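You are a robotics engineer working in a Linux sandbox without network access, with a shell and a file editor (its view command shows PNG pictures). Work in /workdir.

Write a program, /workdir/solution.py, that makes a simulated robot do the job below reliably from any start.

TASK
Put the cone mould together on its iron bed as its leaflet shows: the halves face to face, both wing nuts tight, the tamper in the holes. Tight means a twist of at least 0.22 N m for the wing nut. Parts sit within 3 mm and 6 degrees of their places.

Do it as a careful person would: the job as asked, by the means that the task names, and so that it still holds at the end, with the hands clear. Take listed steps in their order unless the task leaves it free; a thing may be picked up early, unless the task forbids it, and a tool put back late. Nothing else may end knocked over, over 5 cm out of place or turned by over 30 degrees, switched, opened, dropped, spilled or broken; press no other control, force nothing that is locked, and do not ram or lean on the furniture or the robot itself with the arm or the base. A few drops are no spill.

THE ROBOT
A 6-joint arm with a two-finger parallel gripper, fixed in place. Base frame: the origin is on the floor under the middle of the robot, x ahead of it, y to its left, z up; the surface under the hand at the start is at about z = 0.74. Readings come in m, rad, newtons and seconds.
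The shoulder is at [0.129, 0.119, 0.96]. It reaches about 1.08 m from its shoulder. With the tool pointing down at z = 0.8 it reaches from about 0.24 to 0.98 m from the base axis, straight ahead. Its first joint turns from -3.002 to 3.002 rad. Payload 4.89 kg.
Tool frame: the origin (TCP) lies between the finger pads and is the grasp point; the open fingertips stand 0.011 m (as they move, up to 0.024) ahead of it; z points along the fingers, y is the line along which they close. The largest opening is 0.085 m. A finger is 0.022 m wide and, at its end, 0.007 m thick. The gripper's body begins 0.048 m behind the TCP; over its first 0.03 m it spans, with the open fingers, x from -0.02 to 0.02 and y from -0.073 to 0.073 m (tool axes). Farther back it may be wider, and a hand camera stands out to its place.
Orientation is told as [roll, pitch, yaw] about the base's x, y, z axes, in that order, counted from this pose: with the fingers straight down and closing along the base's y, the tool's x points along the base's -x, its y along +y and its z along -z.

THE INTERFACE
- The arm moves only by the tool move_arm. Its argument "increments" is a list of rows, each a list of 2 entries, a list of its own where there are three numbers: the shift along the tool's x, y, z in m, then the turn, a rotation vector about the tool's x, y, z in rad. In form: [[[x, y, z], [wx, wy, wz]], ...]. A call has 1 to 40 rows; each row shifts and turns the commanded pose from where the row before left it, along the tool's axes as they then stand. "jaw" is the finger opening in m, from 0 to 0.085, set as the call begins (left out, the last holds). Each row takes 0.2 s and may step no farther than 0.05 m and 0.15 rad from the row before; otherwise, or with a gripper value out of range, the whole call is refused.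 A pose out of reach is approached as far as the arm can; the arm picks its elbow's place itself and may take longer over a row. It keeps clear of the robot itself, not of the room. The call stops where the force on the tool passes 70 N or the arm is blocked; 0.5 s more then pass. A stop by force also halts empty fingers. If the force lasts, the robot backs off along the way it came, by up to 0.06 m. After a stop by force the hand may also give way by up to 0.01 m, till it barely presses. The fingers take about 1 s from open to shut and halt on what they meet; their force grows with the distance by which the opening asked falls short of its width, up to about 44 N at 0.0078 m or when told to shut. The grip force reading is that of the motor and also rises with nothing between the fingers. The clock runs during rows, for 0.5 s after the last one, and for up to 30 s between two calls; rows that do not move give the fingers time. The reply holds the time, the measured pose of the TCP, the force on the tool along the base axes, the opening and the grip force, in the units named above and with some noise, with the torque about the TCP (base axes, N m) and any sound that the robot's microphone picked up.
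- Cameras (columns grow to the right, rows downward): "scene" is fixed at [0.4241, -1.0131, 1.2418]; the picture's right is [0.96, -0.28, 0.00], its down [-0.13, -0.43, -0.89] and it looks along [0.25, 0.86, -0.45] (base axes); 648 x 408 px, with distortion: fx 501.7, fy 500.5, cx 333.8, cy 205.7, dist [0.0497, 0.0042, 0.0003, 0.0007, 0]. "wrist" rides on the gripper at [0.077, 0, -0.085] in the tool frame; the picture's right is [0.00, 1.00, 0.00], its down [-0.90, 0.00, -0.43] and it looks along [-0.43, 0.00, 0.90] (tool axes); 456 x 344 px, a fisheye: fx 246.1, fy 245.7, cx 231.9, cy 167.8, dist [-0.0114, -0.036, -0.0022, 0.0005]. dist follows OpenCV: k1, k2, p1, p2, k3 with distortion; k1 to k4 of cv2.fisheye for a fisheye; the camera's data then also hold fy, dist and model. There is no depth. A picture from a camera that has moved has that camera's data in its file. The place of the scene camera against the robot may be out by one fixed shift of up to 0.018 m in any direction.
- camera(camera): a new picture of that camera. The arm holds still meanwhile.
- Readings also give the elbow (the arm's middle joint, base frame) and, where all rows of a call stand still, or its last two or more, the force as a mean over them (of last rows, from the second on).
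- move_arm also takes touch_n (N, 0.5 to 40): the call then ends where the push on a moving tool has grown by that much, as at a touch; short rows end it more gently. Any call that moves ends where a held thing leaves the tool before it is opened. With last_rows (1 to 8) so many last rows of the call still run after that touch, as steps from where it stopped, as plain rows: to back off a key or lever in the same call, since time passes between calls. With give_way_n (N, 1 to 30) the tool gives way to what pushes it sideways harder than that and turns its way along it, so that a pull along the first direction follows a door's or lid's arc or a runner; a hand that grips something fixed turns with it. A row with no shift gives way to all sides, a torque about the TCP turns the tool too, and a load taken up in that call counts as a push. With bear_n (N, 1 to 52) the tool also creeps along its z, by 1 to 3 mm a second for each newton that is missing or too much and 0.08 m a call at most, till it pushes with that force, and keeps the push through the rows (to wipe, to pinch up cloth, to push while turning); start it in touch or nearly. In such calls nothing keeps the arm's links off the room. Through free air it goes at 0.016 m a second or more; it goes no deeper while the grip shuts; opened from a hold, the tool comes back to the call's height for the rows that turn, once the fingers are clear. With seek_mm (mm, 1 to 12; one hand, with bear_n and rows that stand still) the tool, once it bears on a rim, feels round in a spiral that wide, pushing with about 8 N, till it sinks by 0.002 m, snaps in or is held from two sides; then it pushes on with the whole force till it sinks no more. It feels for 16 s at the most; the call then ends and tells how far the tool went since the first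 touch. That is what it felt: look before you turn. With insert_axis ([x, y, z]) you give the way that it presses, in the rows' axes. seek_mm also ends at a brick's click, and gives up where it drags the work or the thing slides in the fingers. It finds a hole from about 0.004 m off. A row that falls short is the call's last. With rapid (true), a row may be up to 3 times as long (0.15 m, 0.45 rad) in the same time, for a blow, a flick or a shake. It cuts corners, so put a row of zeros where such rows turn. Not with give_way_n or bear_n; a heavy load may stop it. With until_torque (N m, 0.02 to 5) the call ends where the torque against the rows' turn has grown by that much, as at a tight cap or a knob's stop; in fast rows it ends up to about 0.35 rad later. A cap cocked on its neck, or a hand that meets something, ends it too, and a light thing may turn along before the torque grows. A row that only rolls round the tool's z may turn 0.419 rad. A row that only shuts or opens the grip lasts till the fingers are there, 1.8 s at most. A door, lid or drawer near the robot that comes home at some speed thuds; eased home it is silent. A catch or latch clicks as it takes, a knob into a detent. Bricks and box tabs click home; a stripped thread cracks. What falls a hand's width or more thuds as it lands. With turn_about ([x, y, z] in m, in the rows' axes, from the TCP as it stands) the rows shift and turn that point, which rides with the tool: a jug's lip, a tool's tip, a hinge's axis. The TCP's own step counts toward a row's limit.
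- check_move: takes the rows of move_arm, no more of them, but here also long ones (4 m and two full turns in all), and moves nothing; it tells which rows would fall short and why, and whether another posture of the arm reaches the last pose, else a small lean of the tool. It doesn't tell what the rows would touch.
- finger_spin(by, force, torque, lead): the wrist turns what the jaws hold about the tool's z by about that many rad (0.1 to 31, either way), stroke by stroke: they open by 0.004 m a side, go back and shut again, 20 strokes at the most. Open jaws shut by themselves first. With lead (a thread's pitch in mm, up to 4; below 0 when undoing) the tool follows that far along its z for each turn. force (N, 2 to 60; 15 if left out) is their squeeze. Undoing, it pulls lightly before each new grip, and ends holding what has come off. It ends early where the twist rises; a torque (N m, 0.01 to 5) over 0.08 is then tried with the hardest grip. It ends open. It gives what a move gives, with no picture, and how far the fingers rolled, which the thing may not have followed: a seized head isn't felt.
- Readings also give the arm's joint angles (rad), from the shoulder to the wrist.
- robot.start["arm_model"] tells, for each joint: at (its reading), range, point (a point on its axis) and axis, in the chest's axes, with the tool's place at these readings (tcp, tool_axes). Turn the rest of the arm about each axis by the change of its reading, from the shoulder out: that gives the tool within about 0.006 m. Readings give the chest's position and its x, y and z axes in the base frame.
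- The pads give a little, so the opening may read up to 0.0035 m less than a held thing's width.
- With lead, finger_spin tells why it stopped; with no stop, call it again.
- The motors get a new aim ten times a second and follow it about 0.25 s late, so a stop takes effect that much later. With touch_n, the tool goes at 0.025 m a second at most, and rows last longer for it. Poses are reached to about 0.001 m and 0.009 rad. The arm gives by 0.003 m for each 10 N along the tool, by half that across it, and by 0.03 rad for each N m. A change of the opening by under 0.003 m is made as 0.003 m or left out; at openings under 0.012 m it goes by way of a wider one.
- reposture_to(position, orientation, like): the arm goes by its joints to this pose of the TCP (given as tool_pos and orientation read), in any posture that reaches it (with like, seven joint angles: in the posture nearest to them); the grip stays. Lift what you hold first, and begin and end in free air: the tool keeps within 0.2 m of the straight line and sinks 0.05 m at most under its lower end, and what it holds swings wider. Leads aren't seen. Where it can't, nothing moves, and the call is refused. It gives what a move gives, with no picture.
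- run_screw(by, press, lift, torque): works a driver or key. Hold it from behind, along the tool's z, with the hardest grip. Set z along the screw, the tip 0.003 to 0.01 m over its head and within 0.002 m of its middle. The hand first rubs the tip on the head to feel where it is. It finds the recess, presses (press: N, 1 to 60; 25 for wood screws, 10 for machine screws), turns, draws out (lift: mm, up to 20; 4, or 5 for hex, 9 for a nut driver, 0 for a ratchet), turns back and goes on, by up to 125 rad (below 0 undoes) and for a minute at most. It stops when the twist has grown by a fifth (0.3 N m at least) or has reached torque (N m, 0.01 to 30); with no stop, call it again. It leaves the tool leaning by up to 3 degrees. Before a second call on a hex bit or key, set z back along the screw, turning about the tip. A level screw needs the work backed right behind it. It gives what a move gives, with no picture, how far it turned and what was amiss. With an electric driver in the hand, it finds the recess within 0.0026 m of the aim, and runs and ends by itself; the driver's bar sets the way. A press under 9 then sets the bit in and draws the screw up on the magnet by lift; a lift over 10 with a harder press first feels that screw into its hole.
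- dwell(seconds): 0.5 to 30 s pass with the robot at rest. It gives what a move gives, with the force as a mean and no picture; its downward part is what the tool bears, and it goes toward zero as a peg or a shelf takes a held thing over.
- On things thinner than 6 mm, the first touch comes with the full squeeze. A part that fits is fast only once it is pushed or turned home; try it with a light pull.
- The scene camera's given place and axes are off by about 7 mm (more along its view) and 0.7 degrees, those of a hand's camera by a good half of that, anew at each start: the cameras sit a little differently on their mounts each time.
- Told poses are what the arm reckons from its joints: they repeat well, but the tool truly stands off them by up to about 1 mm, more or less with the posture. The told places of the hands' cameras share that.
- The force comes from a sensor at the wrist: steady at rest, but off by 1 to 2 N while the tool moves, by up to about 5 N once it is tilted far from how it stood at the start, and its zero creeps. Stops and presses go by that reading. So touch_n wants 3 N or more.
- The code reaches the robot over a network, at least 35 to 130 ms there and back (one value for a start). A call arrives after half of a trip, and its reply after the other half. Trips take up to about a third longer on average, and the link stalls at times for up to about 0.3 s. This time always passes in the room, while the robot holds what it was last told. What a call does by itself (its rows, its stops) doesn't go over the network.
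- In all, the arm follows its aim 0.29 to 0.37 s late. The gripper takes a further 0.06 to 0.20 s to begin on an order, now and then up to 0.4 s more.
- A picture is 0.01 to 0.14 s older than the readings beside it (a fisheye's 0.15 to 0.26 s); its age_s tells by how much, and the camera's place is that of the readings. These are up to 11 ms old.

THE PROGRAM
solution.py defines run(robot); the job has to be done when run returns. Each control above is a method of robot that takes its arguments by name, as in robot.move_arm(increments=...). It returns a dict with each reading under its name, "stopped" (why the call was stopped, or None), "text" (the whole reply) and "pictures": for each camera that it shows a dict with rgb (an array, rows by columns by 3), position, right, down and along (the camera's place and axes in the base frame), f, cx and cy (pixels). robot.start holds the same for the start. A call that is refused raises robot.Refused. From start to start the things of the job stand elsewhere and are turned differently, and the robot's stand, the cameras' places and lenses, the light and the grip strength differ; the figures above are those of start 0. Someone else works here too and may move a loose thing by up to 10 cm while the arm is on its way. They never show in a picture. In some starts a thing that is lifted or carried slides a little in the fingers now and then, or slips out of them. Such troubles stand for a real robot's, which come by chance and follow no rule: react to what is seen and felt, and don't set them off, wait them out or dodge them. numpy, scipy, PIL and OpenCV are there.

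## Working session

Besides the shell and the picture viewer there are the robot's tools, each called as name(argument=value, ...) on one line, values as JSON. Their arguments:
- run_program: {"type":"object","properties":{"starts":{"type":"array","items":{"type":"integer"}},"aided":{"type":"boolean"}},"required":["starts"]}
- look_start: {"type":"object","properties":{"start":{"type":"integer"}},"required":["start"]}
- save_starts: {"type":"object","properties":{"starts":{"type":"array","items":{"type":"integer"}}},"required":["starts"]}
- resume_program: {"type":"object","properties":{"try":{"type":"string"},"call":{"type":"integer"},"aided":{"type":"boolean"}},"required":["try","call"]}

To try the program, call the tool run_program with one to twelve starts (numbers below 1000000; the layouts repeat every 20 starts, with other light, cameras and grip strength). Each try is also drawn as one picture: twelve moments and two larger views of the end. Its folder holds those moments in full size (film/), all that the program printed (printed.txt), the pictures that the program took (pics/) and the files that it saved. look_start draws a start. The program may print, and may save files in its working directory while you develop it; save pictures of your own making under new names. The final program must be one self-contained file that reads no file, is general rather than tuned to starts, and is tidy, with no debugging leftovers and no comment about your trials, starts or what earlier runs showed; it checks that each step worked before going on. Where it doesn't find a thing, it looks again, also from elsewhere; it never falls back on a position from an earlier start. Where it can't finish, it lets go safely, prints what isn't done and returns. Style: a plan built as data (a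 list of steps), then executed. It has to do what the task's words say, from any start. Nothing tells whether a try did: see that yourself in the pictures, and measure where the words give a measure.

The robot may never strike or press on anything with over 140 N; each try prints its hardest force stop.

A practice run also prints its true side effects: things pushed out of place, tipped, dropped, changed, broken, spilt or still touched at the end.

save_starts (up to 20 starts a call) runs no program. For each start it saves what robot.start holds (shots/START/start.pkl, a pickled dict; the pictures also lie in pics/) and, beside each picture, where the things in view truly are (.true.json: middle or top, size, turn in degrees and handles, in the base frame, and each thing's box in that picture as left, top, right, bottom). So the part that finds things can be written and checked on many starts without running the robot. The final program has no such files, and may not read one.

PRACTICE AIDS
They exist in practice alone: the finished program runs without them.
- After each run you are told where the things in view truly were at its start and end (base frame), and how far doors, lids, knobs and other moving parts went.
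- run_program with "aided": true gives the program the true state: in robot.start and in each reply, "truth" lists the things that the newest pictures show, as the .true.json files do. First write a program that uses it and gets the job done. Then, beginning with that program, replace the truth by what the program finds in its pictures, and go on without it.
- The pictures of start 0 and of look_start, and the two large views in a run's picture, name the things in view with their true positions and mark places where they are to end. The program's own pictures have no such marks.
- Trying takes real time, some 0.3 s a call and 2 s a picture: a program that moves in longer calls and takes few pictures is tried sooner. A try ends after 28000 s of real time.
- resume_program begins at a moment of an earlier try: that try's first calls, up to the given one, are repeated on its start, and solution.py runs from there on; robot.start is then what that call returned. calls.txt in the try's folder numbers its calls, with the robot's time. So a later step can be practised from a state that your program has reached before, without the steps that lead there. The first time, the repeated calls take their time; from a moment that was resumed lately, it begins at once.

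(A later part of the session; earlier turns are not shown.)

```bash
cd /workdir; cat src/g_world.py
```

```text
# ------------------------------------------------------------------ what stands where

BED, REST, LEAFLET = bed_shape(), rest_shape(), leaflet_shape()
BOARD = np.array([(x, 0.12 * up - 0.005, 0.265 * up) for x in np.linspace(-0.21, 0.21, 29) for up in np.linspace(0, 1, 20)])
BACK_OF_TABLE = np.vstack([BOARD + [x, 0, 0] for x in (-0.42, 0.42)])
LEDGES = np.array([POCKET_FLOOR, BED_TOP, REST_TOP, MOULD_TOP, PLATE_TOP]) * MM


class Mishap(Exception):
    """Something did not go as meant. The job recovers from it and tries the step again."""


@dataclass(eq=False)
class Part(Body):
    """A part of the mould. views: those that show it where it is now; seated: it is at its place."""
    kind: Kind = None
    views: list = field(default_factory=list)
    lost: bool = True
    seated: bool = False

    def put(self, pose, slack=FLAT, views=()):
        self.pose, self.anchor, self.slack, self.views, self.lost = pose, pose, slack, list(views), False


class World:
    """The things on the table as the cameras have found them, and the hand's ways among them."""

    def __init__(self, hand):
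        self.hand, self.bed, self.rest, self.leaflets = hand, None, None, []
        self.parts = [Part(kind.shape, np.eye(4), kind=kind) for kind in (HALF, HALF, CLAMP, CLAMP, PLATE, TAMPER, NUT, NUT)]
        self.strays, self.floor, self.floor_room = np.zeros((0, 3)), None, None

    def bodies(self, *but):
        known = [self.bed, self.rest, *self.leaflets, *(part for part in self.parts if not part.lost)]
        return [body for body in known if body is not None and body not in but]

    def loose(self, *but):
        return [part for part in self.parts if not (part.lost or part.seated or part in but)]

    def space(self, *but):
        boards = [carry(leaflet.pose, BOARD) for leaflet in self.leaflets]
        boards += [carry(leaflet.pose, BACK_OF_TABLE) for leaflet in self.leaflets[:1]]
        return Space(self.hand.arm, np.vstack([self.strays, *boards, *(body.cloud for body in self.bodies(*but))]))

    def travel(self, pose, opening=None, load=None):
        """Goes to the pose by a clear way: with the jaws set to the opening, or with a load in them."""
        hand, options = self.hand, {} if opening is None else {"jaw": float(opening)}
        width = hand.opening
        for _ in range(3):
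            way = self.space().route(hand.pose, pose, max(opening or 0, hand.opening), load)
            if way is None:
                raise Mishap("there is no clear way")
            if hand.move(*way, still=2, **options) and apart(hand.pose, pose)[0] < 5 * MM:
                return
            stopped = hand.reply["stopped"] or "it fell short"
            hand.weigh()
            if "left the tool" not in stopped or load is not None and hand.opening < width - 4 * MM:
                break
        raise Mishap(f"the arm stopped on its way ({stopped})")

    def regard(self, target, distance, azimuths):
        """Views of the target along each azimuth, counted from the arm's own line to it."""
        views = []
        for azimuth in azimuths:
            space = self.space()
            pose = space.vantage(target, distance, heading(target - self.hand.arm.points[0]) + azimuth)
            if pose is not None and space.route(self.hand.pose, pose, WIDEST) is not None:
                self.travel(pose, WIDEST)
                views.append(self.hand.look())
        return views

    def find_bed(self):
        """Looks where the scene camera suggests, then all round the robot. Gives the views that show the bed."""
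        scene = Hull([View(self.hand.robot.camera(camera="scene")["pictures"]["scene"])],
                     shift(z=TABLE_Z), (-0.4, -1.1), (1.2, 1.2, 0.04), 0.008)
        hints = [pose[:3, 3] for _, pose in Search(scene, BED, []).guesses([UPRIGHT])[:1]]
        hints += [self.hand.arm.points[0] * [1, 1, 0] + [0.68 * np.cos(a), 0.68 * np.sin(a), TABLE_Z]
                  for a in (0.8, 0.3, -0.2, -0.7, 1.3, -1.2)]
        for hint in hints:
            views = self.regard(hint, 0.41, (0, 0.9, -0.9))
            guesses = views and Search(Hull(views, shift(*hint), (-0.3, -0.3), (0.3, 0.3, 0.05), 0.006), BED, []).guesses([UPRIGHT])
            if guesses:
                bed = Body(BED, guesses[0][1], FLAT)
                scan(bed, views, [], 8 * MM)
                refine({bed: views}, [], (4, 4, 3, 3, 2, 2, 1.5, 1), self.hand.mount)
                fit = Fit(bed, views, [])
                log("bed", fit.edges, fit.colour, bed.pose) #DEV
                if fit.good and fit.edges > 0.35:
                    self.bed = bed
                    return views
                self.hand.mount[:] = np.eye(4)
        raise Mishap("the iron bed was not found")

    def find_leaflets(self, views):
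        hull = Hull(views, self.bed.pose, (-0.8, -0.4), (0.8, 0.4, 0.016), 0.008)
        while len(self.leaflets) < 3:
            fits = Search(hull, LEAFLET, self.bodies()).find([UPRIGHT], False, 1)
            if not fits or fits[0].edges < 0.5:
                break
            self.leaflets.append(fits[0].body)
        self.leaflets.sort(key=lambda leaflet: apart(leaflet.pose, self.bed.pose)[0])

    def calibrate(self, views):
        """Fits the bed, and the camera's place on the hand, to close views from all sides. Gives those views."""
        close = self.regard(self.bed.pose[:3, 3] + 0.02 * Z, 0.25, (-1.57, -0.5, 0.5, 1.57))
        views, mount = views + close, self.hand.mount
        pads = Body(pads_shape(views[0].opening), np.eye(4), np.full(6, 1e-5))
        in_hand = [View(view.picture, np.eye(4), view.opening, mount) for view in views[:4]]
        refine({self.bed: views}, [], (5, 4, 3, 2), mount)
        found = refine({self.bed: views, pads: in_hand}, [], (4, 3, 2, 1.5, 1, 1, 0.7, 0.7), mount)
        log("calibrated", [a / b for a, b in found.values()], self.bed.pose, difference(mount, np.eye(4)) * 1000) #DEV
        return close

    def survey(self):
        """Finds the bed, the leaflet, the rest, the parts and whatever else stands near."""
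        views = self.find_bed()
        self.find_leaflets(views)
        if not self.leaflets:
            views += self.regard(self.bed.pose[:3, 3], 0.45, (0.45, -0.45, 1.5, -1.5))
            self.find_leaflets(views)
        views += self.calibrate(views)
        if carry(inverse(self.bed.pose), self.hand.arm.points[0])[1] > 0:
            self.bed = Body(BED, self.bed.pose @ HALF_TURN, FLAT)
        for x, y, azimuth in ((-0.22, 0, 0.8), (-0.17, -0.14, 0), (0, -0.15, -0.6), (0.17, -0.13, 0), (0.2, 0.04, -0.8)):
            views += self.regard(carry(self.bed.pose, [x, y, 0]), 0.25, [azimuth])
        self.find_leaflets(views)
        hull = Hull(views, self.bed.pose, (-0.4, -0.32), (0.4, 0.32, 0.07), 0.004)
        self.rest = next((fit.body for fit in Search(hull, REST, self.bodies()).find([UPRIGHT], False)), None)
        self.search(hull)
        self.chart(views)
        self.find_lost()

    def chart(self, views):
        """Notes the things that are not of the job, and how much free table there is round each spot."""
        hull = Hull(views, self.bed.pose, (-0.42, -0.33), (0.42, 0.33, 0.2), 0.006)
        points = hull.points.reshape(*hull.size, 3)
        known = cKDTree(np.vstack([body.cloud for body in self.bodies()])[:, :2])
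        strays = hull.strays(self.bodies()) & (known.query(points[..., :1, :2])[0] > 0.015)
        self.strays = points[strays & ~ndimage.binary_erosion(strays) & (points[..., 2] > TABLE_Z + 0.008)]
        room = ndimage.distance_transform_edt(np.pad((hull.top > 0) & ~strays[..., 0], 1))[1:-1, 1:-1] * hull.step
        self.floor, self.floor_room = points[::2, ::2, 0, :2].reshape(-1, 2), room[::2, ::2].ravel()

    def search(self, hull, heights=(0.0,)):
        """Looks in the hull for each lost part, lying at any of the heights. What is in doubt gets a closer look."""
        for part in self.parts:
            if part.lost:
                stances = [shift(z=height) @ stance for height in heights for stance in part.kind.stances + part.kind.propped]
                for fit in Search(hull, part.shape, self.bodies()).find(stances):
                    log("search", part.kind.name, fit.edges, fit.colour, fit.body.slack is FLAT, fit.body.pose) #DEV
                    if self.at_hand(fit.body.middle):
                        part.put(fit.body.pose, fit.body.slack, hull.views)
                        if fit.edges > 0.52 or self.examine(part):
                            break
                        part.pose = np.eye(4)

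    def at_hand(self, point):
        """Whether the point lies within reach and in front of the leaflet."""
        return (np.linalg.norm((point - self.hand.arm.points[0])[:2]) < 1.05
                and all(carry(inverse(leaflet.pose), point)[1] < 0 for leaflet in self.leaflets[:1]))

    def examine(self, part):
        """Finds anew, from close by, how the part lies at about its pose. If it is not there, it is lost."""
        spot, reach = shift(*part.middle[:2], TABLE_Z), part.shape.radius + 0.03
        views = self.regard(part.middle, 0.12 + reach, (-1.1, 0, 1.1))
        part.lost = True
        if views:
            self.notice(views)
            hull = Hull(views, spot, (-reach, -reach), (reach, reach, 0.12), 0.003)
            hull.top[:] = 1
            stances = [inverse(spot) @ part.pose, *part.kind.stances, *part.kind.propped]
            for fit in Search(hull, part.shape, self.bodies()).find(stances, places=2)[:1]:
                log("examine", part.kind.name, fit.edges, fit.colour, fit.body.slack is FLAT, fit.body.pose, difference(fit.body.pose, part.pose) * 1000) #DEV
                if fit.edges > (0.36 if part.kind is NUT else 0.44):
                    part.put(fit.body.pose, fit.body.slack, views)
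        return not part.lost

    def find_lost(self):
        """Looks for the lost parts where they were last, and then all over the table."""
        for part in self.parts:
            if part.lost and part.pose[2, 3] > 0 and not self.examine(part):
                spot = shift(*part.middle[:2], TABLE_Z)
                views = self.regard(spot[:3, 3], 0.23, (-1.0, 0, 1.0))
                if views:
                    self.notice(views)
                    hull = Hull(views, spot, (-0.2, -0.2), (0.2, 0.2, 0.12), 0.004)
                    self.search(hull)
                    self.search(hull, LEDGES)
        for azimuths in ((0.3, -1.2), (-0.3, 1.2)):
            if any(part.lost for part in self.parts):
                views = [view for y in (-0.17, 0.07) for x in (-0.22, 0, 0.2)
                         for view in self.regard(carry(self.bed.pose, [x, y, 0]), 0.24, azimuths)]
                self.notice(views)
                hull = Hull(views, self.bed.pose, (-0.4, -0.32), (0.4, 0.32, 0.12), 0.004)
                self.search(hull)
                self.search(hull, LEDGES)
                self.chart(views)

    def notice(self, views):
        """Marks the loose parts as lost where the views show the table in their place."""
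        for part in self.loose():
            right, table, shown = sum(view.agreement(part, self.bodies()) for view in views)
            if shown > 25 and table > 0.35 * shown:
                log("vanished", part.kind.name, right, table, shown) #DEV
                part.lost = True

    def track(self, part, view):
        """Brings the part's pose up to date with a close view, unless it has been moved."""
        others, spot = self.bodies(part), shift(*part.middle[:2], TABLE_Z)
        here = Fit(Body(part.shape, part.pose, FLAT), [view], others, 2 * MM)
        hull = Hull([view], spot, (-0.14, -0.14), (0.14, 0.14, 0.07), 0.004)
        rivals = Search(hull, part.shape, others).find([inverse(spot) @ part.pose], False, 1)
        log("track", part.kind.name, here.edges, here.colour, here.merit, difference(here.body.pose, part.pose) * 1000, [(rival.merit, np.linalg.norm(rival.body.middle - here.body.middle) * 1000) for rival in rivals]) #DEV
        part.lost = not here.good or any(rival.merit > 1.3 * max(here.merit, 0) + 5 for rival in rivals)
        self.notice([view])
        if part.lost:
            raise Mishap(f"the {part.kind.name} is not where it was")
        part.views.append(view)
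        if part.slack is FLAT:
            part.pose = here.body.pose
        else:
            refine({part: best_views(part.views, part.middle, 4, others)}, others)

    def room_at(self, point):
        return self.floor_room[np.linalg.norm(self.floor - point[:2], axis=1).argmin()]

    def spots(self, part):
        """Roomy places on the table for the part, the best first."""
        points = np.vstack([self.space(part).points, carry(self.bed.pose, BED.cloud * [1.25, 1.6, 1])])[:, :2]
        room = np.minimum(self.floor_room, cKDTree(points).query(self.floor)[0]) - part.shape.radius
        reach = np.linalg.norm(self.floor - self.hand.arm.points[0][:2], axis=1)
        merit = (np.minimum(room, 0.05) + 0.3 * np.minimum(self.floor_room, 0.13) - 0.1 * np.linalg.norm(self.floor - part.middle[:2], axis=1)
                 - 0.3 * np.maximum(np.abs(reach - 0.58) - 0.08, 0))
        spots = []
        for index in np.argsort(-merit):
            if len(spots) < 8 and room[index] > -0.3 * part.shape.radius and self.floor_room[index] > part.shape.radius:
                if all(np.linalg.norm(self.floor[index] - spot) > 0.04 for spot in spots):
                    spots.append(self.floor[index])
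        return spots
```

```bash
cd /workdir; cat src/h_plan.py src/i_job.py
```

```text
# ------------------------------------------------------------------ choosing grips

COMPASS = level(arc(0, 0, 1)[1:], 0)
TIPPED_ON_REST = shift(0, -0.009, REST_TOP * MM) @ turn(X, np.radians(35)) @ shift(y=0.009)


@dataclass(eq=False)
class Hold:
    """A grip that has room on a part at some pose. reach: where the tool goes for it, in the part's frame."""
    grip: Grip
    reach: np.ndarray
    pose: np.ndarray
    opening: float
    cost: float


@dataclass(eq=False)
class Move:
    """A part is taken by one hold and let go at the other. If that is not its place, it comes to lie at result."""
    part: Part
    take: Hold
    give: Hold
    cost: float
    result: np.ndarray = None


@dataclass(eq=False)
class Drag:
    """The shut fingertips press on a part with the tool at this pose, and draw it along the way to result."""
    part: Part
    tool: np.ndarray
    way: np.ndarray
    cost: float
    result: np.ndarray


@dataclass(eq=False)
class Berth:
    """A way to set a part down, on the table or in a fixed frame: its pose when let go and afterwards,
    the grips that put it there and those that lead on from there."""
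    release: np.ndarray
    result: np.ndarray
    puts: list
    frame: np.ndarray = None
    cost: float = 0.0
    onward: list = None


def workable(grip, pose):
    """Whether, on a part at this pose, the grip comes from above and clears the table."""
    tool, hand = pose @ grip.pose, hand_shape(round(grip.width / MM))
    return (tool[2, 2] < -0.55 and hand.lowest(tool, FINGERS) > TABLE_Z - 0.7 * MM
            and hand.lowest(tool, BULK) > TABLE_Z + 3 * MM)


def standoff(tool, share=1.0):
    """The pose back along the tool from which the hand comes in, with its tips above all loose parts."""
    return tool @ shift(z=-share * max(0.025, (TABLE_Z + 0.055 - carry(tool, 0.02 * Z)[2]) / -tool[2, 2]))


def cheapest(options):
    return sorted(filter(None, options), key=lambda option: option.cost)


class Planner:
    """Chooses a part's next move: to its place if one grip serves both ends, or else to where it can be held better."""

    def __init__(self, world, part, *ignored):
        self.world, self.part, self.kind = world, part, part.kind
        self.space = world.space(part, *ignored)
        self.loose = Space(None, np.vstack([np.zeros((0, 3))] + [other.cloud for other in world.loose(part, *ignored)]))

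    def space_at(self, pose):
        near = np.linalg.norm((self.space.points - pose[:3, 3])[:, :2], axis=1) < 0.25
        near |= self.space.points[:, 2] > TABLE_Z + 0.1
        return Space(self.space.arm, np.vstack([self.space.points[near], carry(pose, self.part.shape.cloud)]))

    @staticmethod
    def hold(space, grip, reach, pose, cost=0.0):
        tool = pose @ reach
        gap, opening = max(((space.gap(tool, grip.width + spare), grip.width + spare) for spare in (7 * MM, 11 * MM, 18 * MM)),
                           key=lambda option: option[0] - 0.05 * option[1])
        for share in (0.2, 0.5, 1):
            gap = min(gap, space.gap(standoff(tool, share), opening)) if gap > 1.5 * MM else 0.0
        if gap <= 1.5 * MM:
            return None
        return Hold(grip, reach, pose, opening, cost + grip.cost + space.arm.strain(tool) + 4 * MM / gap)

    def holds(self, grips_, pose):
        """Those of the grips that have room on the part at the pose, the best first."""
        space = self.space_at(pose)
        return cheapest(self.hold(space, grip, grip.pose, pose) for grip in grips_ if workable(grip, pose))

    def skewed(self):
        """Holds that meet the part at a slant; it swings into line as the jaws close."""
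        pose, space = self.part.pose, self.space_at(self.part.pose)
        slants = itertools.product((0, 0.25, -0.25, 0.5, -0.5), (0, 0.15, -0.15, 0.3, -0.3, 0.5, -0.5))
        for grip, (twist, lean) in itertools.product(self.kind.grips, list(slants)):
            pads = shift(z=tip_depth(grip.width) - 4 * MM)
            tool = pose @ grip.pose @ pads @ turn(Z, twist) @ turn(X, lean) @ inverse(pads)
            if tool[2, 2] < -0.85:
                sunk = TABLE_Z + 0.5 * MM - hand_shape(round(grip.width / MM)).lowest(tool, FINGERS)
                tool = shift(z=max(0.0, sunk)) @ tool
                x, y, z = carry(inverse(tool @ pads), self.part.cloud).T
                between = y[(np.abs(x) < 0.01) & (z < 2 * MM) & (np.abs(y) < grip.width / 2 + 6 * MM)]
                if min(between.max(initial=0), -between.min(initial=0)) > grip.width / 2 - 1.5 * MM:
                    yield self.hold(space, grip, inverse(pose) @ tool, pose, 60 * self.part.shape.radius * abs(twist) + 4 * abs(lean))

    def takes(self, skew=False):
        if self.loose.gap_round(self.part.shape, shift(z=5 * MM) @ self.part.pose) < -2 * MM:
            return []
        return cheapest(self.skewed()) if skew else self.holds(self.kind.grips, self.part.pose)

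    def gives(self, places, hover):
        """The fine holds on the part at any of the places, to which it comes straight down from so far above."""
        fine = [grip for grip in self.kind.grips if grip.fine]
        return [hold for place in places if self.loose.gap_round(self.part.shape, place) > 3 * MM
                for twin in self.kind.twins for hold in self.holds(fine, place @ twin)
                if self.space.gap(shift(z=hover + 0.008) @ hold.pose @ hold.reach, hold.grip.width) > 2 * MM]

    def choose(self, gives=None, skew=False):
        """The next move toward one of the holds at the part's place; with none, a move aside. None if there is none."""
        takes = self.takes(skew)
        direct = cheapest(Move(self.part, take, give, take.cost + give.cost)
                          for take in takes for give in gives or () if take.grip is give.grip and not skew)
        if direct or not takes or gives == []:
            return direct[0] if direct else None
        spots = self.world.spots(self.part)
        for berths in self.berths([give.grip for give in gives] if gives else [g for g in self.kind.grips if g.fine]):
            moves = []
            for spot in spots:
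                moves = cheapest(moves + [move for berth in berths for move in self.stagings(takes, spot, berth)])
                if moves and (spot is not spots[0] or moves[0].cost < takes[0].cost + berths[0].cost + 3):
                    break
            if moves:
                return moves[0]
        return None

    def drags(self):
        """Ways to draw the part into the open, and nearer if it lies far out."""
        part, arm, space = self.part, self.space.arm, self.space
        crest = part.cloud[part.cloud[:, 2] > part.cloud[:, 2].max() - 3 * MM]
        spot = [*crest[np.linalg.norm(crest - part.middle, axis=1).argmin()][:2], crest[:, 2].max()]
        tools = [shift(*spot + aside) @ turn(lean) @ turn(Z, heading(facing)) @ DOWN @ shift(z=-tip_depth(0))
                 for aside in (0 * Z, *4 * MM * COMPASS[::4]) for lean in (0 * Z, *0.3 * COMPASS[::2], *0.6 * COMPASS[::2])
                 for facing in COMPASS[::2]]
        clear = (tool for tool in sorted(tools, key=arm.strain) if min(space.gap(tool, 0), space.gap(standoff(tool), 0)) > 1.5 * MM)
        tools = list(itertools.islice(clear, 12))
        for way in 0.05 * COMPASS:
            gaps = [space.gap_round(part.shape, shift(*share * way) @ part.pose) for share in (0, 0.1, 0.25, 0.5, 0.75, 1)]
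            far = max(0.0, np.linalg.norm((part.middle + way - arm.points[0])[:2]) - 0.8)
            if min(gaps) > min(gaps[0], 3 * MM) - MM and self.world.room_at(part.middle + way) > 0.02:
                yield from (Drag(part, tool, way, arm.strain(tool) + 50 * (far - gaps[-1]), shift(*way) @ part.pose)
                            for tool in tools if all(space.gap(shift(*share * way) @ tool, 0) > 1.5 * MM for share in (0.3, 0.6, 1)))

    def berths(self, wanted):
        """Ways to set the part down, grouped by the number of moves then left."""
        table, all_grips = shift(z=TABLE_Z), self.kind.grips
        poses = [stance @ twin for stance in self.kind.stances for twin in self.kind.twins]
        left = [Berth(pose, pose, [grip for grip in all_grips if workable(grip, table @ pose)]) for pose in poses]
        if self.kind is TAMPER and self.world.rest is not None:
            for frame, twin in itertools.product((self.world.rest.pose, self.world.rest.pose @ HALF_TURN), self.kind.twins):
                puts = [hold.grip for hold in self.holds(all_grips, frame @ TIPPED_ON_REST @ twin) if not hold.grip.fine]
                left.append(Berth(TIPPED_ON_REST @ twin, shift(z=REST_TOP * MM) @ twin, puts, frame))
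        if self.kind is NUT:
            for lean, twin in itertools.product((0.38, 0.63), self.kind.twins):
                release = shift(y=-8 * MM) @ turn(X, lean) @ shift(y=8 * MM) @ twin
                puts = [grip for grip in all_grips if workable(grip, table @ release) and not workable(grip, table)]
                left.append(Berth(release, twin, puts, cost=6 * lean))
        for _ in range(3):
            for berth in left:
                berth.cost += 10
                berth.onward = [grip for grip in all_grips if grip in wanted and workable(grip, table @ berth.result)]
            berths, left = [berth for berth in left if berth.onward], [berth for berth in left if not berth.onward]
            yield berths
            wanted = {grip for berth in berths for grip in berth.puts}

    def stagings(self, takes, spot, berth):
        """Moves that set the part down in this way, on the rest or at the spot."""
        frames, space = [berth.frame], self.loose
        if berth.frame is None:
            centred = shift(*-carry(berth.result, self.part.shape.middle)[:2])
            frames, space = [shift(*spot, TABLE_Z) @ turn(Z, yaw) @ centred for yaw in np.arange(8) * np.pi / 4], self.space
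        takes = [take for take in takes if take.grip in berth.puts][:6]
        onward = cheapest(berth.onward)[:8]
        for frame in frames if takes else ():
            if space.gap_round(self.part.shape, frame @ berth.release) > 8 * MM:
                gives = self.holds(dict.fromkeys(take.grip for take in takes), frame @ berth.release)
                for after in self.holds(onward, frame @ berth.result)[:1] if gives else ():
                    yield from (Move(self.part, take, give, berth.cost + take.cost + give.cost + after.cost, frame @ berth.result)
                                for take in takes for give in gives if take.grip is give.grip)


def next_move(world, parts, places=None, hover=0.0):
    """The best move of one of the parts toward the places (with none: aside), or of a part that is in the way."""
    def gives(planner):
        return None if places is None else planner.gives(places, hover)

    planners = [Planner(world, part) for part in parts]
    for skew in (False, True):
        for move in cheapest(planner.choose(gives(planner), skew) for planner in planners):
            return move
        for part in parts:
            others = [other for other in world.loose(part) if other.kind is not TAMPER or other.middle[2] < TABLE_Z + 0.04]
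            for other in sorted(others, key=lambda other: np.linalg.norm(other.middle - part.middle))[:4]:
                own, freed = Planner(world, part), Planner(world, part, other)
                if len(freed.takes(skew)) > len(own.takes(skew)) or len(gives(freed) or ()) > len(gives(own) or ()):
                    move = Planner(world, other).choose(None, skew)
                    if move:
                        return move
    for drag in cheapest(drag for planner in planners if gives(planner) != [] for drag in planner.drags()):
        return drag
    raise Mishap("no grip reaches the part" if parts else "the part was not found")


# ------------------------------------------------------------------ picking and placing

SEATED = 2.5 * MM
IN_HAND = np.array([0.0003, 1e-5, 0.0003, 1e-4, 0.03, 1e-4])


class Mover:
    """Carries parts about, and watches that they stay in the fingers."""

    def __init__(self, world):
        self.world, self.hand = world, world.hand
        self.move = self.load = self.seen = self.origin = None

    def take(self, move):
        hand, part, hold = self.hand, move.part, move.take
        self.world.travel(standoff(part.pose @ hold.reach), hold.opening)
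        self.world.track(part, hand.look())
        tool = part.pose @ hold.reach
        hand.move(standoff(tool, 0.9))
        part.lost = True
        if not hand.move(tool, stride=0.005, touch_n=7):
            raise Mishap(f"the fingers met something beside the {part.kind.name}")
        hand.move(tool, still=1)
        self.origin = hand.pose
        hand.jaws(hold.grip.width - 2 * MM, 1)
        hand.jaws(0, 1)
        log("shut", hand.opening * 1000, hold.grip.width * 1000, hand.reply["grasp_force"], difference(hand.pose, tool) * 1000, hand.force) #DEV
        if not -5 * MM < hand.opening - hold.grip.width < 3 * MM:
            hand.jaws(hold.opening)
            raise Mishap(f"the {part.kind.name} is not between the pads as it should be")
        slip = difference(inverse(hand.pose) @ part.pose @ hold.grip.pose, np.eye(4)) * [1, 0, 1, 0, 1, 0]
        self.move, self.load = move, Body(part.shape, nudged(np.eye(4), slip) @ inverse(hold.grip.pose))
        self.seen = self.sight([self.load.pose])[0].body.pose
        self.lift()

    def sight(self, poses):
        """The load fitted to a new picture from each of the poses, in the tool's frame."""
        view = self.hand.look()
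        view = View(view.picture, np.eye(4), view.opening, view.mount)
        return [Fit(Body(self.load.shape, pose, IN_HAND), [view], []) for pose in poses]

    def watch(self):
        """Checks that the load is still in the fingers, and notes how far it has slid down between them."""
        if not self.holding():
            raise Mishap(f"the {self.move.part.kind.name} has slipped out of the fingers")
        slides = [shift(*-length * tool[2, :3] * [1, 0, 1]) for tool in (self.origin, self.hand.pose)
                  for length in np.arange(2.5, 11, 1.5) * MM]
        firm, *slid = self.sight([self.seen] + [slide @ self.seen for slide in slides])
        best = max(slid, key=lambda fit: fit.edges)
        log("watch", firm.edges, best.edges, "SLID" * int(best.edges > max(0.3, 1.15 * firm.edges)), best.body.pose @ inverse(self.seen)) #DEV
        if best.edges > max(0.3, 1.15 * firm.edges):
            self.load.pose, self.seen = best.body.pose @ inverse(self.seen) @ self.load.pose, best.body.pose

    def tool_for(self, pose):
        return pose @ inverse(self.load.pose)

    def holding(self):
        return self.load is not None and self.hand.opening > self.move.take.grip.width - 6 * MM

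    def lift(self):
        """Raises the load straight up till it is free of what it stood on."""
        space, pose = self.world.space(), self.hand.pose @ self.load.pose
        rise = next((rise for rise in np.arange(0.015, 0.075, 0.005)
                     if space.gap_round(self.load.shape, shift(z=rise) @ pose) > 1.5 * MM), 0.02)
        self.hand.move(shift(z=rise) @ self.hand.pose, stride=0.008, still=1)

    def bring(self, pose, hover):
        """Carries the load to a little more than hover above the pose."""
        self.world.travel(shift(z=hover + 0.008) @ self.tool_for(pose), load=self.load)
        self.watch()

    def lower(self, tool, push, stride=0.003):
        """Goes down to the pose and a little on, till it touches. Gives how far above the pose that is."""
        self.hand.move(shift(z=-0.004) @ tool, stride=stride, touch_n=push)
        log("lowered", difference(self.hand.pose, tool) * 1000, self.hand.force, self.hand.reply["stopped"]) #DEV
        return self.hand.pose[2, 3] - tool[2, 3]

    def insert(self, pose, hover):
        """Lets the load down to its place, feeling for the way in where it lands on a rim."""
        hand, before = self.hand, hover
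        self.bring(pose, hover)
        hand.settle(shift(z=hover) @ self.tool_for(pose))
        log("settled", difference(hand.pose, shift(z=hover) @ self.tool_for(pose)) * 1000) #DEV
        for _ in range(7):
            height = self.lower(self.tool_for(pose), 6)
            if height > SEATED:
                self.watch()
            if (hand.pose @ self.load.pose - pose)[2, 3] < SEATED:
                return
            if height > before - MM:
                hand.rows([np.zeros(6)], bear_n=8, seek_mm=3, insert_axis=(-hand.pose[2, :3]).tolist())
                log("sought", difference(hand.pose, self.tool_for(pose)) * 1000) #DEV
                pose = shift(*(hand.pose - self.tool_for(pose))[:2, 3]) @ pose
            before = min(height, (hand.pose @ self.load.pose - pose)[2, 3])
        raise Mishap(f"the {self.move.part.kind.name} does not go down to its place")

    def release(self, opening, pose):
        """Lets go of the part, which then lies at the pose, and draws back."""
        self.hand.jaws(opening)
        self.move.part.put(pose)
        self.move = self.load = None
        self.hand.move(standoff(self.hand.pose), stride=0.01, still=1)

    def stage(self, move):
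        """Carries out a move that leaves its part lying better, and looks how it lies then."""
        if isinstance(move, Drag):
            self.drag(move)
        else:
            self.set_down(move)
        if not self.world.examine(move.part):
            raise Mishap(f"the {move.part.kind.name} does not lie where it was left")

    def drag(self, drag):
        hand = self.hand
        log("DRAG", drag.part.kind.name, drag.cost, drag.tool, drag.way * 1000) #DEV
        self.world.travel(standoff(drag.tool), 0)
        drag.part.lost = True
        if hand.move(drag.tool @ shift(z=0.005), stride=0.003, touch_n=4):
            raise Mishap(f"the {drag.part.kind.name} is not where it was")
        hand.rows([np.zeros(6)] * 3, bear_n=12)
        hand.move(shift(*drag.way) @ hand.pose, stride=0.004, bear_n=12)
        log("dragged", difference(hand.pose, drag.tool) * 1000, hand.force) #DEV
        hand.move(standoff(hand.pose), stride=0.01, still=1)
        drag.part.put(drag.result)

    def set_down(self, move):
        log("STAGE", move.part.kind.name, move.cost, move.part.pose @ move.take.reach, "->", move.give.pose @ move.give.reach) #DEV
        self.take(move)
        self.bring(move.give.pose, 0.012)
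        tool = self.tool_for(move.give.pose)
        self.hand.move(shift(z=0.008) @ tool, stride=0.004, touch_n=6)
        if self.lower(tool, 3, 0.002) > 8 * MM:
            raise Mishap(f"something lies where the {move.part.kind.name} was to be set down")
        self.release(move.give.opening, move.result)

    def fetch(self, kind, places, hover):
        """Takes a loose part of the kind with a grip that serves at one of the places, in as many moves as that needs."""
        for _ in range(6):
            move = next_move(self.world, [part for part in self.world.loose() if part.kind is kind], places, hover)
            if move.result is None:
                log("FETCH", kind.name, move.cost, move.part.pose @ move.take.reach, "->", move.give.pose @ move.give.reach) #DEV
                self.take(move)
                return move
            self.stage(move)
        raise Mishap(f"no grip takes the {kind.name} to its place")

    def let_go(self):
        """Puts back what is held, and draws the hand out of whatever it is in."""
        hand, part = self.hand, self.move and self.move.part
        hand.weigh()
        if self.holding():
            self.lift()
            self.world.travel(shift(z=0.03) @ self.origin, load=self.load)
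            self.lower(self.origin, 4)
            self.release(self.move.take.opening, hand.pose @ self.load.pose)
            part.lost = True
            return
        if part:
            part.pose = shift(z=TABLE_Z) @ part.shape.standing(hand.pose @ self.load.pose)
        self.move = self.load = None
        hand.move(standoff(hand.pose), stride=0.01, still=1)
```

```bash
cd /workdir; cat src/j_nuts.py src/k_job.py src/z_run.py; cat dev/devhead.py dev/devtail.py dev/x14.py
```

```text
# ------------------------------------------------------------------ turning the nuts

LEAD = 1.25 * MM / (2 * np.pi)
TIGHT = 0.42


class Spanner:
    """Turns a wing nut on its stud with the fingers astride its hub, like a fork, so that the nut is free to sink.

    Rolls are counted from the middle of the last joint's range; angle is the roll at which the pads lie along the wings."""

    ASTRIDE, CLEAR, SWEEP = 0.02, 0.048, 2.6

    def __init__(self, world, nut):
        self.world, self.hand, self.nut, self.turned = world, world.hand, nut, 0.0
        space, wings = world.space(nut), np.r_[nut.pose[:2, 3], TABLE_Z + 0.086]
        across = unit(np.cross(wings - self.hand.arm.points[0], Z))
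        for lean in (0, 0.04, -0.04, 0.08, -0.08, 0.12, 0.16):
            frame = shift(*wings) @ turn(across, lean) @ DOWN @ shift(z=0.009 - tip_depth(self.ASTRIDE))
            self.frame = frame @ turn(Z, -self.hand.arm.solve(frame, True)[0][5])
            if all(space.gap(self.frame @ turn(Z, roll) @ shift(z=back), self.CLEAR) > 2 * MM
                   for roll in np.linspace(-self.SWEEP, self.SWEEP, 15) for back in (0, -0.03)):
                log("spanner", lean) #DEV
                self.angle = self.farthest_back(self.roll_of(nut.pose))
                return
        raise Mishap("the hand has no room to turn the wing nut")

    def __enter__(self):
        """Comes down round the nut, and feels for its hub."""
        hand, tool = self.hand, self.frame @ turn(Z, self.angle)
        self.world.travel(tool @ shift(z=-0.03), self.CLEAR)
        if not hand.move(tool, stride=0.005, touch_n=7):
            raise Mishap("the fingers met something beside the wing nut")
        hand.jaws(0.015)
        hub = hand.opening
        hand.jaws(self.ASTRIDE + 4 * MM, 1)
        log("hub", hub * 1000, self.twist(), hand.force) #DEV
        if not 0.016 < hub < 0.019:
            hand.jaws(self.CLEAR)
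            raise Mishap("the wing nut is not on its stud as it should be")
        return self

    def __exit__(self, *_):
        self.hand.jaws(self.CLEAR, 1)
        self.hand.move(self.hand.pose @ shift(z=-0.03), stride=0.01, still=1)

    def roll_of(self, pose):
        return heading((inverse(self.frame) @ pose)[:3, 0])

    def farthest_back(self, angle):
        return (angle + self.SWEEP) % np.pi - self.SWEEP

    @staticmethod
    def lost_motion(opening):
        """How far the hand rolls till the pads' edges meet the wings."""
        return np.arctan2(opening / 2, 0.011) - 0.0016 / np.hypot(opening / 2, 0.011)

    def twist(self):
        return -np.dot(self.hand.reply["wrist_torque"], self.frame[:3, 2])

    def roll_to(self, roll, stride, opening, **options):
        """Sets the jaws, rolls, and notes how far that has pushed the nut. False if the roll was stopped."""
        by = roll - self.roll_of(self.hand.aim)
        count = int(abs(by) / stride) + 1
        if abs(self.hand.opening - opening) > 3 * MM:
            options["jaw"] = opening
        free = self.hand.rows([np.zeros(6)] + [[0, 0, 0, 0, 0, by / count]] * count, **options)
        pushed = max(0.0, self.roll_of(self.hand.pose) - self.lost_motion(self.hand.opening) - self.angle)
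        self.angle, self.turned = self.angle + pushed, self.turned + pushed
        self.nut.put(self.nut.pose @ turn(Z, -pushed) @ shift(z=-pushed * LEAD))
        return free

    def turn(self, by, stride):
        """Turns the nut down by that angle, stroke by stroke. False where it resists before that."""
        goal, lost = self.turned + by, self.lost_motion(self.ASTRIDE)
        for _ in range(int(by / np.pi) + 3):
            if self.angle + lost > self.SWEEP - 0.4:
                self.angle = self.farthest_back(self.angle)
                self.roll_to(self.angle, 0.4, self.CLEAR)
            end = min(self.SWEEP, self.angle + lost + goal - self.turned)
            free = self.roll_to(end, stride, self.ASTRIDE, until_torque=0.3)
            log("stroke", free, self.turned, self.hand.reply["wrist_torque"], self.hand.force, self.hand.opening * 1000) #DEV
            if not free or end < self.SWEEP:
                return free
        return True

    def tighten(self, by):
        """Turns the nut slowly by that angle at most. True if it stands still under the twist of a tight one."""
        goal, enough = self.turned + by, self.twist() + TIGHT
        for _ in range(8):
            if self.turn(max(goal - self.turned, 0.1), 0.04) or self.twist() > enough:
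                break
        return self.twist() > enough


# ------------------------------------------------------------------ the job

@dataclass(frozen=True, eq=False)
class Place:
    """Where a part belongs, in the bed's frame. It is let down from hover above, and let go at entry if that is given."""
    kind: Kind
    pose: np.ndarray
    hover: float
    entry: np.ndarray = None


PLAY = shift(x=-0.7 * MM)
FAR_HALF = Place(HALF, shift(z=POCKET_FLOOR * MM), 0.009, PLAY @ shift(z=POCKET_FLOOR * MM))
NEAR_HALF = Place(HALF, HALF_TURN @ FAR_HALF.pose, 0.009, PLAY @ HALF_TURN @ shift(0, 0.0195, BED_TOP * MM))
RIGHT_CLAMP = Place(CLAMP, shift(STUD_X * MM, 0, BED_TOP * MM), 0.066)
LEFT_CLAMP = Place(CLAMP, HALF_TURN @ RIGHT_CLAMP.pose, 0.066)
ON_STUDS = Place(PLATE, shift(z=MOULD_TOP * MM), 0.026)
LEFT_NUT, RIGHT_NUT = (Place(NUT, shift(x * MM, 0, PLATE_TOP * MM), 0.01, shift(x * MM, 0, 0.0775)) for x in (-STUD_X, STUD_X))
IN_HOLES = Place(TAMPER, shift(z=PLATE_TOP * MM), 0.038)
STACK = [FAR_HALF, NEAR_HALF, RIGHT_CLAMP, LEFT_CLAMP, ON_STUDS]
BOTH_HALVES = grips((0, 0, 30), Y, Z, 32, 6, [0]) + grips((0, 0, 30), Y, Z, 32, 3, (15, -15))
ON_STUD = np.array([0.001, 0.001, 0.01, 0.001, 0.001, 0.5])


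class Job:
    """The steps of the plan. Each checks its own result, and may be begun again after a mishap."""

    def __init__(self, robot):
        self.hand = Hand(robot)
        self.world = World(self.hand)
        self.mover = Mover(self.world)
        self.home, self.seated = self.hand.pose, {}

    def survey(self):
        self.world.survey()

    def lay_out(self):
        """Moves nuts away that the growing mould would hem in, and brings the tamper to where its bar can be gripped."""
        world = self.world
        for part in world.loose():
            if part.kind is NUT and BED.distance(carry(inverse(world.bed.pose), part.cloud)).min() < 0.03:
                self.mover.stage(next_move(world, [part]))
        for part in world.loose():
            for _ in range(4 if part.kind is TAMPER else 0):
                if not any(hold.grip.fine for hold in Planner(world, part).takes()):
                    self.mover.stage(next_move(world, [part]))

    def seat(self, place, part):
        self.seated[place], part.seated = part, True

    def unseat(self, place, reason):
        """The place's part counts as lost, and all that was put on after it as loose."""
        self.seated[place].lost = True
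        for other in STACK[STACK.index(place):] if place in STACK else [place]:
            if other in self.seated:
                self.seated.pop(other).seated = False
        raise Mishap(f"the {place.kind.name} {reason}")

    def confirm(self, *places):
        """Checks by eye that the parts of the places are where they were put, from more sides if they seem not to be."""
        views, middle = [], np.mean([self.seated[place].middle for place in places], 0)
        for azimuths in ((-0.5, 0.5), (-1.4, 0, 1.4)):
            views += self.world.regard(middle, 0.2, azimuths)
            places = [place for place in places if not self.in_place(self.seated[place], views)]
            if not places:
                return
        self.unseat(places[0], "does not sit at its place")

    def in_place(self, part, views):
        fit = Fit(Body(part.shape, part.pose, FREE), views, self.world.bodies(part), 2 * MM)
        log("confirm", part.kind.name, fit.good, fit.edges, fit.colour, difference(inverse(self.world.bed.pose) @ fit.body.pose, inverse(self.world.bed.pose) @ part.pose) * 1000) #DEV
        return fit.good and np.linalg.norm(fit.body.middle - part.middle) < 2.6 * MM and apart(fit.body.pose, part.pose)[1] < 0.09

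    def put_on(self, place, yaws=(0,)):
        """Brings a part of the place's kind there, unless one lies there already."""
        mover, bed = self.mover, self.world.bed.pose
        poses = [bed @ (place.pose if place.entry is None else place.entry) @ turn(Z, yaw) for yaw in yaws]
        for part, pose, twin in itertools.product(self.world.loose(), poses + [bed @ place.pose], place.kind.twins):
            off, askew = apart(part.pose, pose @ twin)
            if part.kind is place.kind and off < 2.5 * MM and askew < 0.09:
                return self.seat(place, part)
        move = mover.fetch(place.kind, poses, place.hover)
        mover.insert(move.give.pose, place.hover)
        mover.release(move.give.opening, move.give.pose)
        self.seat(place, move.part)

    def fit(self, place):
        if place not in self.seated:
            self.put_on(place)
        self.confirm(place)

    def pinch_halves(self, opening):
        """Brings the open fingers down on either side of both halves."""
        space = self.world.space()
        tools = [self.world.bed.pose @ grip.pose for grip in BOTH_HALVES]
        tools = [tool for tool in tools if min(space.gap(pose, opening) for pose in (tool, tool @ shift(z=-0.05))) > MM]
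        if not tools:
            raise Mishap("the fingers have no room round the halves")
        tool = min(tools, key=self.hand.arm.strain)
        self.world.travel(tool @ shift(z=-0.05), opening)
        if not self.hand.move(tool, stride=0.005, touch_n=7):
            raise Mishap("the fingers met something beside the halves")
        self.hand.settle(tool)

    def release_halves(self, slide):
        self.hand.jaws(0.044)
        self.hand.move(self.hand.pose @ shift(z=-0.05), stride=0.01)
        for place in (FAR_HALF, NEAR_HALF):
            self.seated[place].put(self.world.bed.pose @ slide @ place.pose)

    def close_halves(self):
        """Sweeps the near half off the rim and against the far one."""
        self.pinch_halves(0.081)
        for opening in (0.066, 0.056, 0.046, 0.038, 0, 0.042, 0):
            self.hand.jaws(opening)
        width = self.hand.opening
        log("halves", width * 1000) #DEV
        self.release_halves(PLAY)
        self.confirm(FAR_HALF, NEAR_HALF)
        if abs(width - 0.032) > 1.5 * MM:
            raise Mishap("the halves do not close")

    def shove_halves(self):
        """Slides both halves up to the right clamp, which makes room for the left one."""
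        hand = self.hand
        self.pinch_halves(0.044)
        hand.jaws(0)
        hand.move(shift(*0.008 * self.world.bed.pose[:3, 0]) @ hand.pose, stride=0.001, touch_n=22)
        log("shoved", carry(inverse(self.world.bed.pose), hand.pose[:3, 3]) * 1000, hand.force, hand.reply["stopped"]) #DEV
        self.release_halves(inverse(PLAY))

    def gauge(self, place):
        """Finds by eye how the place's nut is turned. Gives how far it stands above the plate."""
        nut, plate = self.seated[place], self.seated[ON_STUDS]
        views = self.world.regard(nut.middle, 0.15, (-1.3, 0, 1.3))
        starts = itertools.product((0, 1.05, -1.05), (nut.pose[2, 3], TABLE_Z + 0.074))
        on_stud = self.world.bed.pose @ place.pose
        fit = max(Fit(Body(nut.shape, shift(*on_stud[:2, 3], z) @ turn(Z, heading(nut.pose[:3, 0]) + yaw), ON_STUD),
                      views, self.world.bodies(nut), 3 * MM) for yaw, z in starts)
        under = Fit(Body(plate.shape, plate.pose, ON_STUD), views, self.world.bodies(plate))
        height = (fit.body.pose - under.body.pose)[2, 3] - 9.8 * MM
        log("gauge", fit.edges, fit.colour, height * 1000, inverse(self.world.bed.pose) @ fit.body.pose, "plate", inverse(self.world.bed.pose) @ under.body.pose) #DEV
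        if fit.edges < 0.25 or np.linalg.norm((fit.body.pose - on_stud)[:2, 3]) > 2.5 * MM or height > 0.011:
            self.unseat(place, "is not on its stud")
        nut.put(shift(*on_stud[:2, 3], on_stud[2, 3] + height) @ turn(Z, heading(fit.body.pose[:3, 0])))
        return height

    def screw_on(self, place):
        """Sets a nut on the stud and runs it down to just above the plate, which one nut alone would lever up."""
        if place not in self.seated:
            self.put_on(place, np.arange(6) * np.pi / 6)
        for _ in range(3):
            height = self.gauge(place)
            if height < 2 * MM:
                return
            with Spanner(self.world, self.seated[place]) as spanner:
                spanner.turn((min(height, 7.5 * MM) - MM) / LEAD, 0.4)
        raise Mishap("the wing nut does not run down its stud")

    def tighten_nuts(self):
        """Draws the nuts down in turn, till one that was tight still is after the other has been made so."""
        were_tight = []
        for place in [LEFT_NUT, RIGHT_NUT] * 10:
            nut = self.seated[place]
            height = nut.pose[2, 3] - TABLE_Z - PLATE_TOP * MM
            with Spanner(self.world, nut) as spanner:
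                were_tight.append(spanner.tighten(max(height - 0.2 * MM, 0.45 * MM) / LEAD))
            log("TIGHT", were_tight, spanner.turned) #DEV
            if were_tight[-3:] == [True] * 3 and spanner.turned < 0.15:
                break
        else:
            raise Mishap("the wing nuts do not get tight")
        for place in (LEFT_NUT, RIGHT_NUT):
            if self.gauge(place) > 2 * MM:
                raise Mishap("a wing nut sticks above the plate")

    def withdraw(self):
        self.world.travel(self.home, WIDEST)

    def recover(self):
        """Frees the hand, and finds out what lies where now."""
        self.mover.let_go()
        if self.world.floor is not None:
            self.world.find_lost()
            exposed = [place for place in ([ON_STUDS] if ON_STUDS in self.seated else STACK) if place in self.seated]
            if exposed and LEFT_NUT not in self.seated:
                self.confirm(*exposed)

    def give_up(self):
        for action in (self.mover.let_go, self.withdraw):
            with contextlib.suppress(Mishap, self.hand.robot.Refused):
                action()


# ------------------------------------------------------------------ the plan

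PLAN = [
    ("find the bed and the parts", Job.survey),
    ("lay the nuts and the tamper ready", Job.lay_out),
    ("stand the first half in the bed", Job.fit, FAR_HALF),
    ("stand the second half before it", Job.fit, NEAR_HALF),
    ("close the halves face to face", Job.close_halves),
    ("put on the first end clamp", Job.fit, RIGHT_CLAMP),
    ("slide the halves up to it", Job.shove_halves),
    ("put on the second end clamp", Job.fit, LEFT_CLAMP),
    ("check the halves and the clamps", Job.confirm, FAR_HALF, NEAR_HALF, RIGHT_CLAMP, LEFT_CLAMP),
    ("put on the filling plate", Job.fit, ON_STUDS),
    ("screw on the first wing nut", Job.screw_on, LEFT_NUT),
    ("screw on the second wing nut", Job.screw_on, RIGHT_NUT),
    ("tighten both wing nuts", Job.tighten_nuts),
    ("stand the tamper in the holes", Job.fit, IN_HOLES),
    ("take the hand away", Job.withdraw),
]
TRIES = 12


def run(robot):
    job, index, troubled, mishaps = Job(robot), 0, False, [0] * len(PLAN)
    if FIRST[0]: job, index = restore(job), FIRST[0] #DEV
    while index < len(PLAN):
        words, action, *places = PLAN[index]
        log("==", index, words, "t", job.hand.reply["time"]); troubled or store(job, index) #DEV
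        try:
            if troubled:
                job.recover()
                troubled = False
            action(job, *places)
            index += 1
        except (Mishap, robot.Refused) as mishap:
            print(f"While trying to {words}: {mishap}.")
            log("MISHAP", mishap) #DEV
            mishaps[index] += 1
            undone = [at for at, step in enumerate(PLAN[:index]) if any(place not in job.seated for place in step[2:])]
            troubled, worn_out, index = True, mishaps[index] == TRIES, min(undone, default=index)
            if worn_out:
                job.give_up()
                print("Not done: " + "; ".join(step[0] for step in PLAN[index:]) + ".")
                return
    print("The mould is put together.")


def log(*items):
    def text(item):
        if isinstance(item, np.ndarray) and item.shape == (4, 4):
            return "(%s|%s)" % (" ".join("%.1f" % v for v in item[:3, 3] * 1000), " ".join("%.1f" % v for v in np.degrees(Rotation.from_matrix(item[:3, :3]).as_euler("xyz"))))
        if isinstance(item, (list, tuple, np.ndarray)):
            return "[" + " ".join(map(text, item)) + "]"
        return "%.2f" % item if isinstance(item, (float, np.floating)) else str(item)
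    LINES.append(" ".join(map(text, items)))
    if LOUD: print(LINES[-1], flush=True)
    else: open("log.txt", "a").write("%d %s\n" % (COUNT[0], LINES[-1]))


LINES, LOUD, COUNT = [], False, [0]
FIRST, STATE = [0], [None]
import pickle, base64, zlib, traceback, time as _time


def pack(job):
    W = job.world
    index = lambda p: W.parts.index(p)
    names = {id(v): k for k, v in globals().items() if isinstance(v, Place)}
    return dict(mount=job.hand.mount, bed=W.bed and W.bed.pose, rest=W.rest and W.rest.pose, leaflets=[l.pose for l in W.leaflets],
                strays=np.float32(W.strays), floor=W.floor if W.floor is None else np.float32(W.floor), room=W.floor_room if W.floor is None else np.float32(W.floor_room),
                parts=[(p.pose, p.lost, p.seated) for p in W.parts], seated={names[id(k)]: index(p) for k, p in job.seated.items()},
                extra=getattr(job, "extra", None))


def store(job, index):
    if not LOUD: pickle.dump((COUNT[0], pack(job)), open("state%d.pkl" % index, "wb"))


def restore(job):
    S = pickle.loads(zlib.decompress(base64.b85decode(STATE[0]))); W = job.world
    job.hand.mount[:] = S["mount"]; W.bed = Body(BED, S["bed"], FLAT); W.rest = Body(REST, S["rest"], FLAT); W.leaflets = [Body(LEAFLET, T, FLAT) for T in S["leaflets"]]
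    W.strays, W.floor, W.floor_room = np.float64(S["strays"]), np.float64(S["floor"]), np.float64(S["room"])
    for p, (T, lost, seated) in zip(W.parts, S["parts"]): p.put(T); p.lost, p.seated = lost, seated
    job.seated = {globals()[k]: W.parts[i] for k, i in S["seated"].items()}
    return job


class Recorder:
    def __init__(self, robot):
        self.robot, self.start, self.Refused, self.calls = robot, robot.start, robot.Refused, []

    def __getattr__(self, name):
        def call(**args):
            reply = getattr(self.robot, name)(**args); COUNT[0] += 1
            kept = dict(reply); kept["pictures"] = {k: dict(p, rgb=cv2.imencode(".png", p["rgb"])[1]) for k, p in reply.get("pictures", {}).items()} if name == "camera" else {}
            self.calls.append((name, args, kept))
            if reply.get("stopped") and not args.get("touch_n") and not args.get("until_torque"): log("STOP", name, reply["stopped"])
            for line in reply.get("text", "").split("\n"):
                if "hear" in line or "sound" in line or "short" in line: log("TEXT", line[:200])
            return reply
        return call


class Replay:
    def __init__(self, path):
        self.start, self.calls = pickle.load(open(path, "rb")); self.at = 0; self.Refused = ValueError

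    def __getattr__(self, name):
        def call(**args):
            was, _, reply = self.calls[self.at]; self.at += 1; COUNT[0] = self.at
            assert was == name, (self.at, was, name)
            return dict(reply, pictures={k: dict(p, rgb=cv2.imdecode(p["rgb"], -1)) for k, p in reply["pictures"].items()})
        return call


_run = run


def run(robot):
    rec = Recorder(robot); t0 = _time.process_time()
    try:
        _run(rec)
    except Exception:
        print(traceback.format_exc()[-900:])
    finally:
        print("calls", COUNT[0], "cpu %.0f" % (_time.process_time() - t0))
        pickle.dump((rec.start, rec.calls), open("rec.pkl", "wb"))


def drag_test(job):
    W = job.world
    for kind in (NUT, TAMPER, CLAMP, PLATE, HALF):
        part = [p for p in W.loose() if p.kind is kind][0]
        drags = cheapest(Planner(W, part).drags())
        if not drags:
            log("none", kind.name); continue
        before = part.pose
        try:
            job.mover.stage(drags[0])
            log("RESULT", kind.name, (part.middle - carry(before, part.shape.middle)) * 1000, before, part.pose)
        except Mishap as e:
            log("MISHAP", e); job.recover()


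PLAN[1:] = [("test", drag_test), PLAN[-1]]
```

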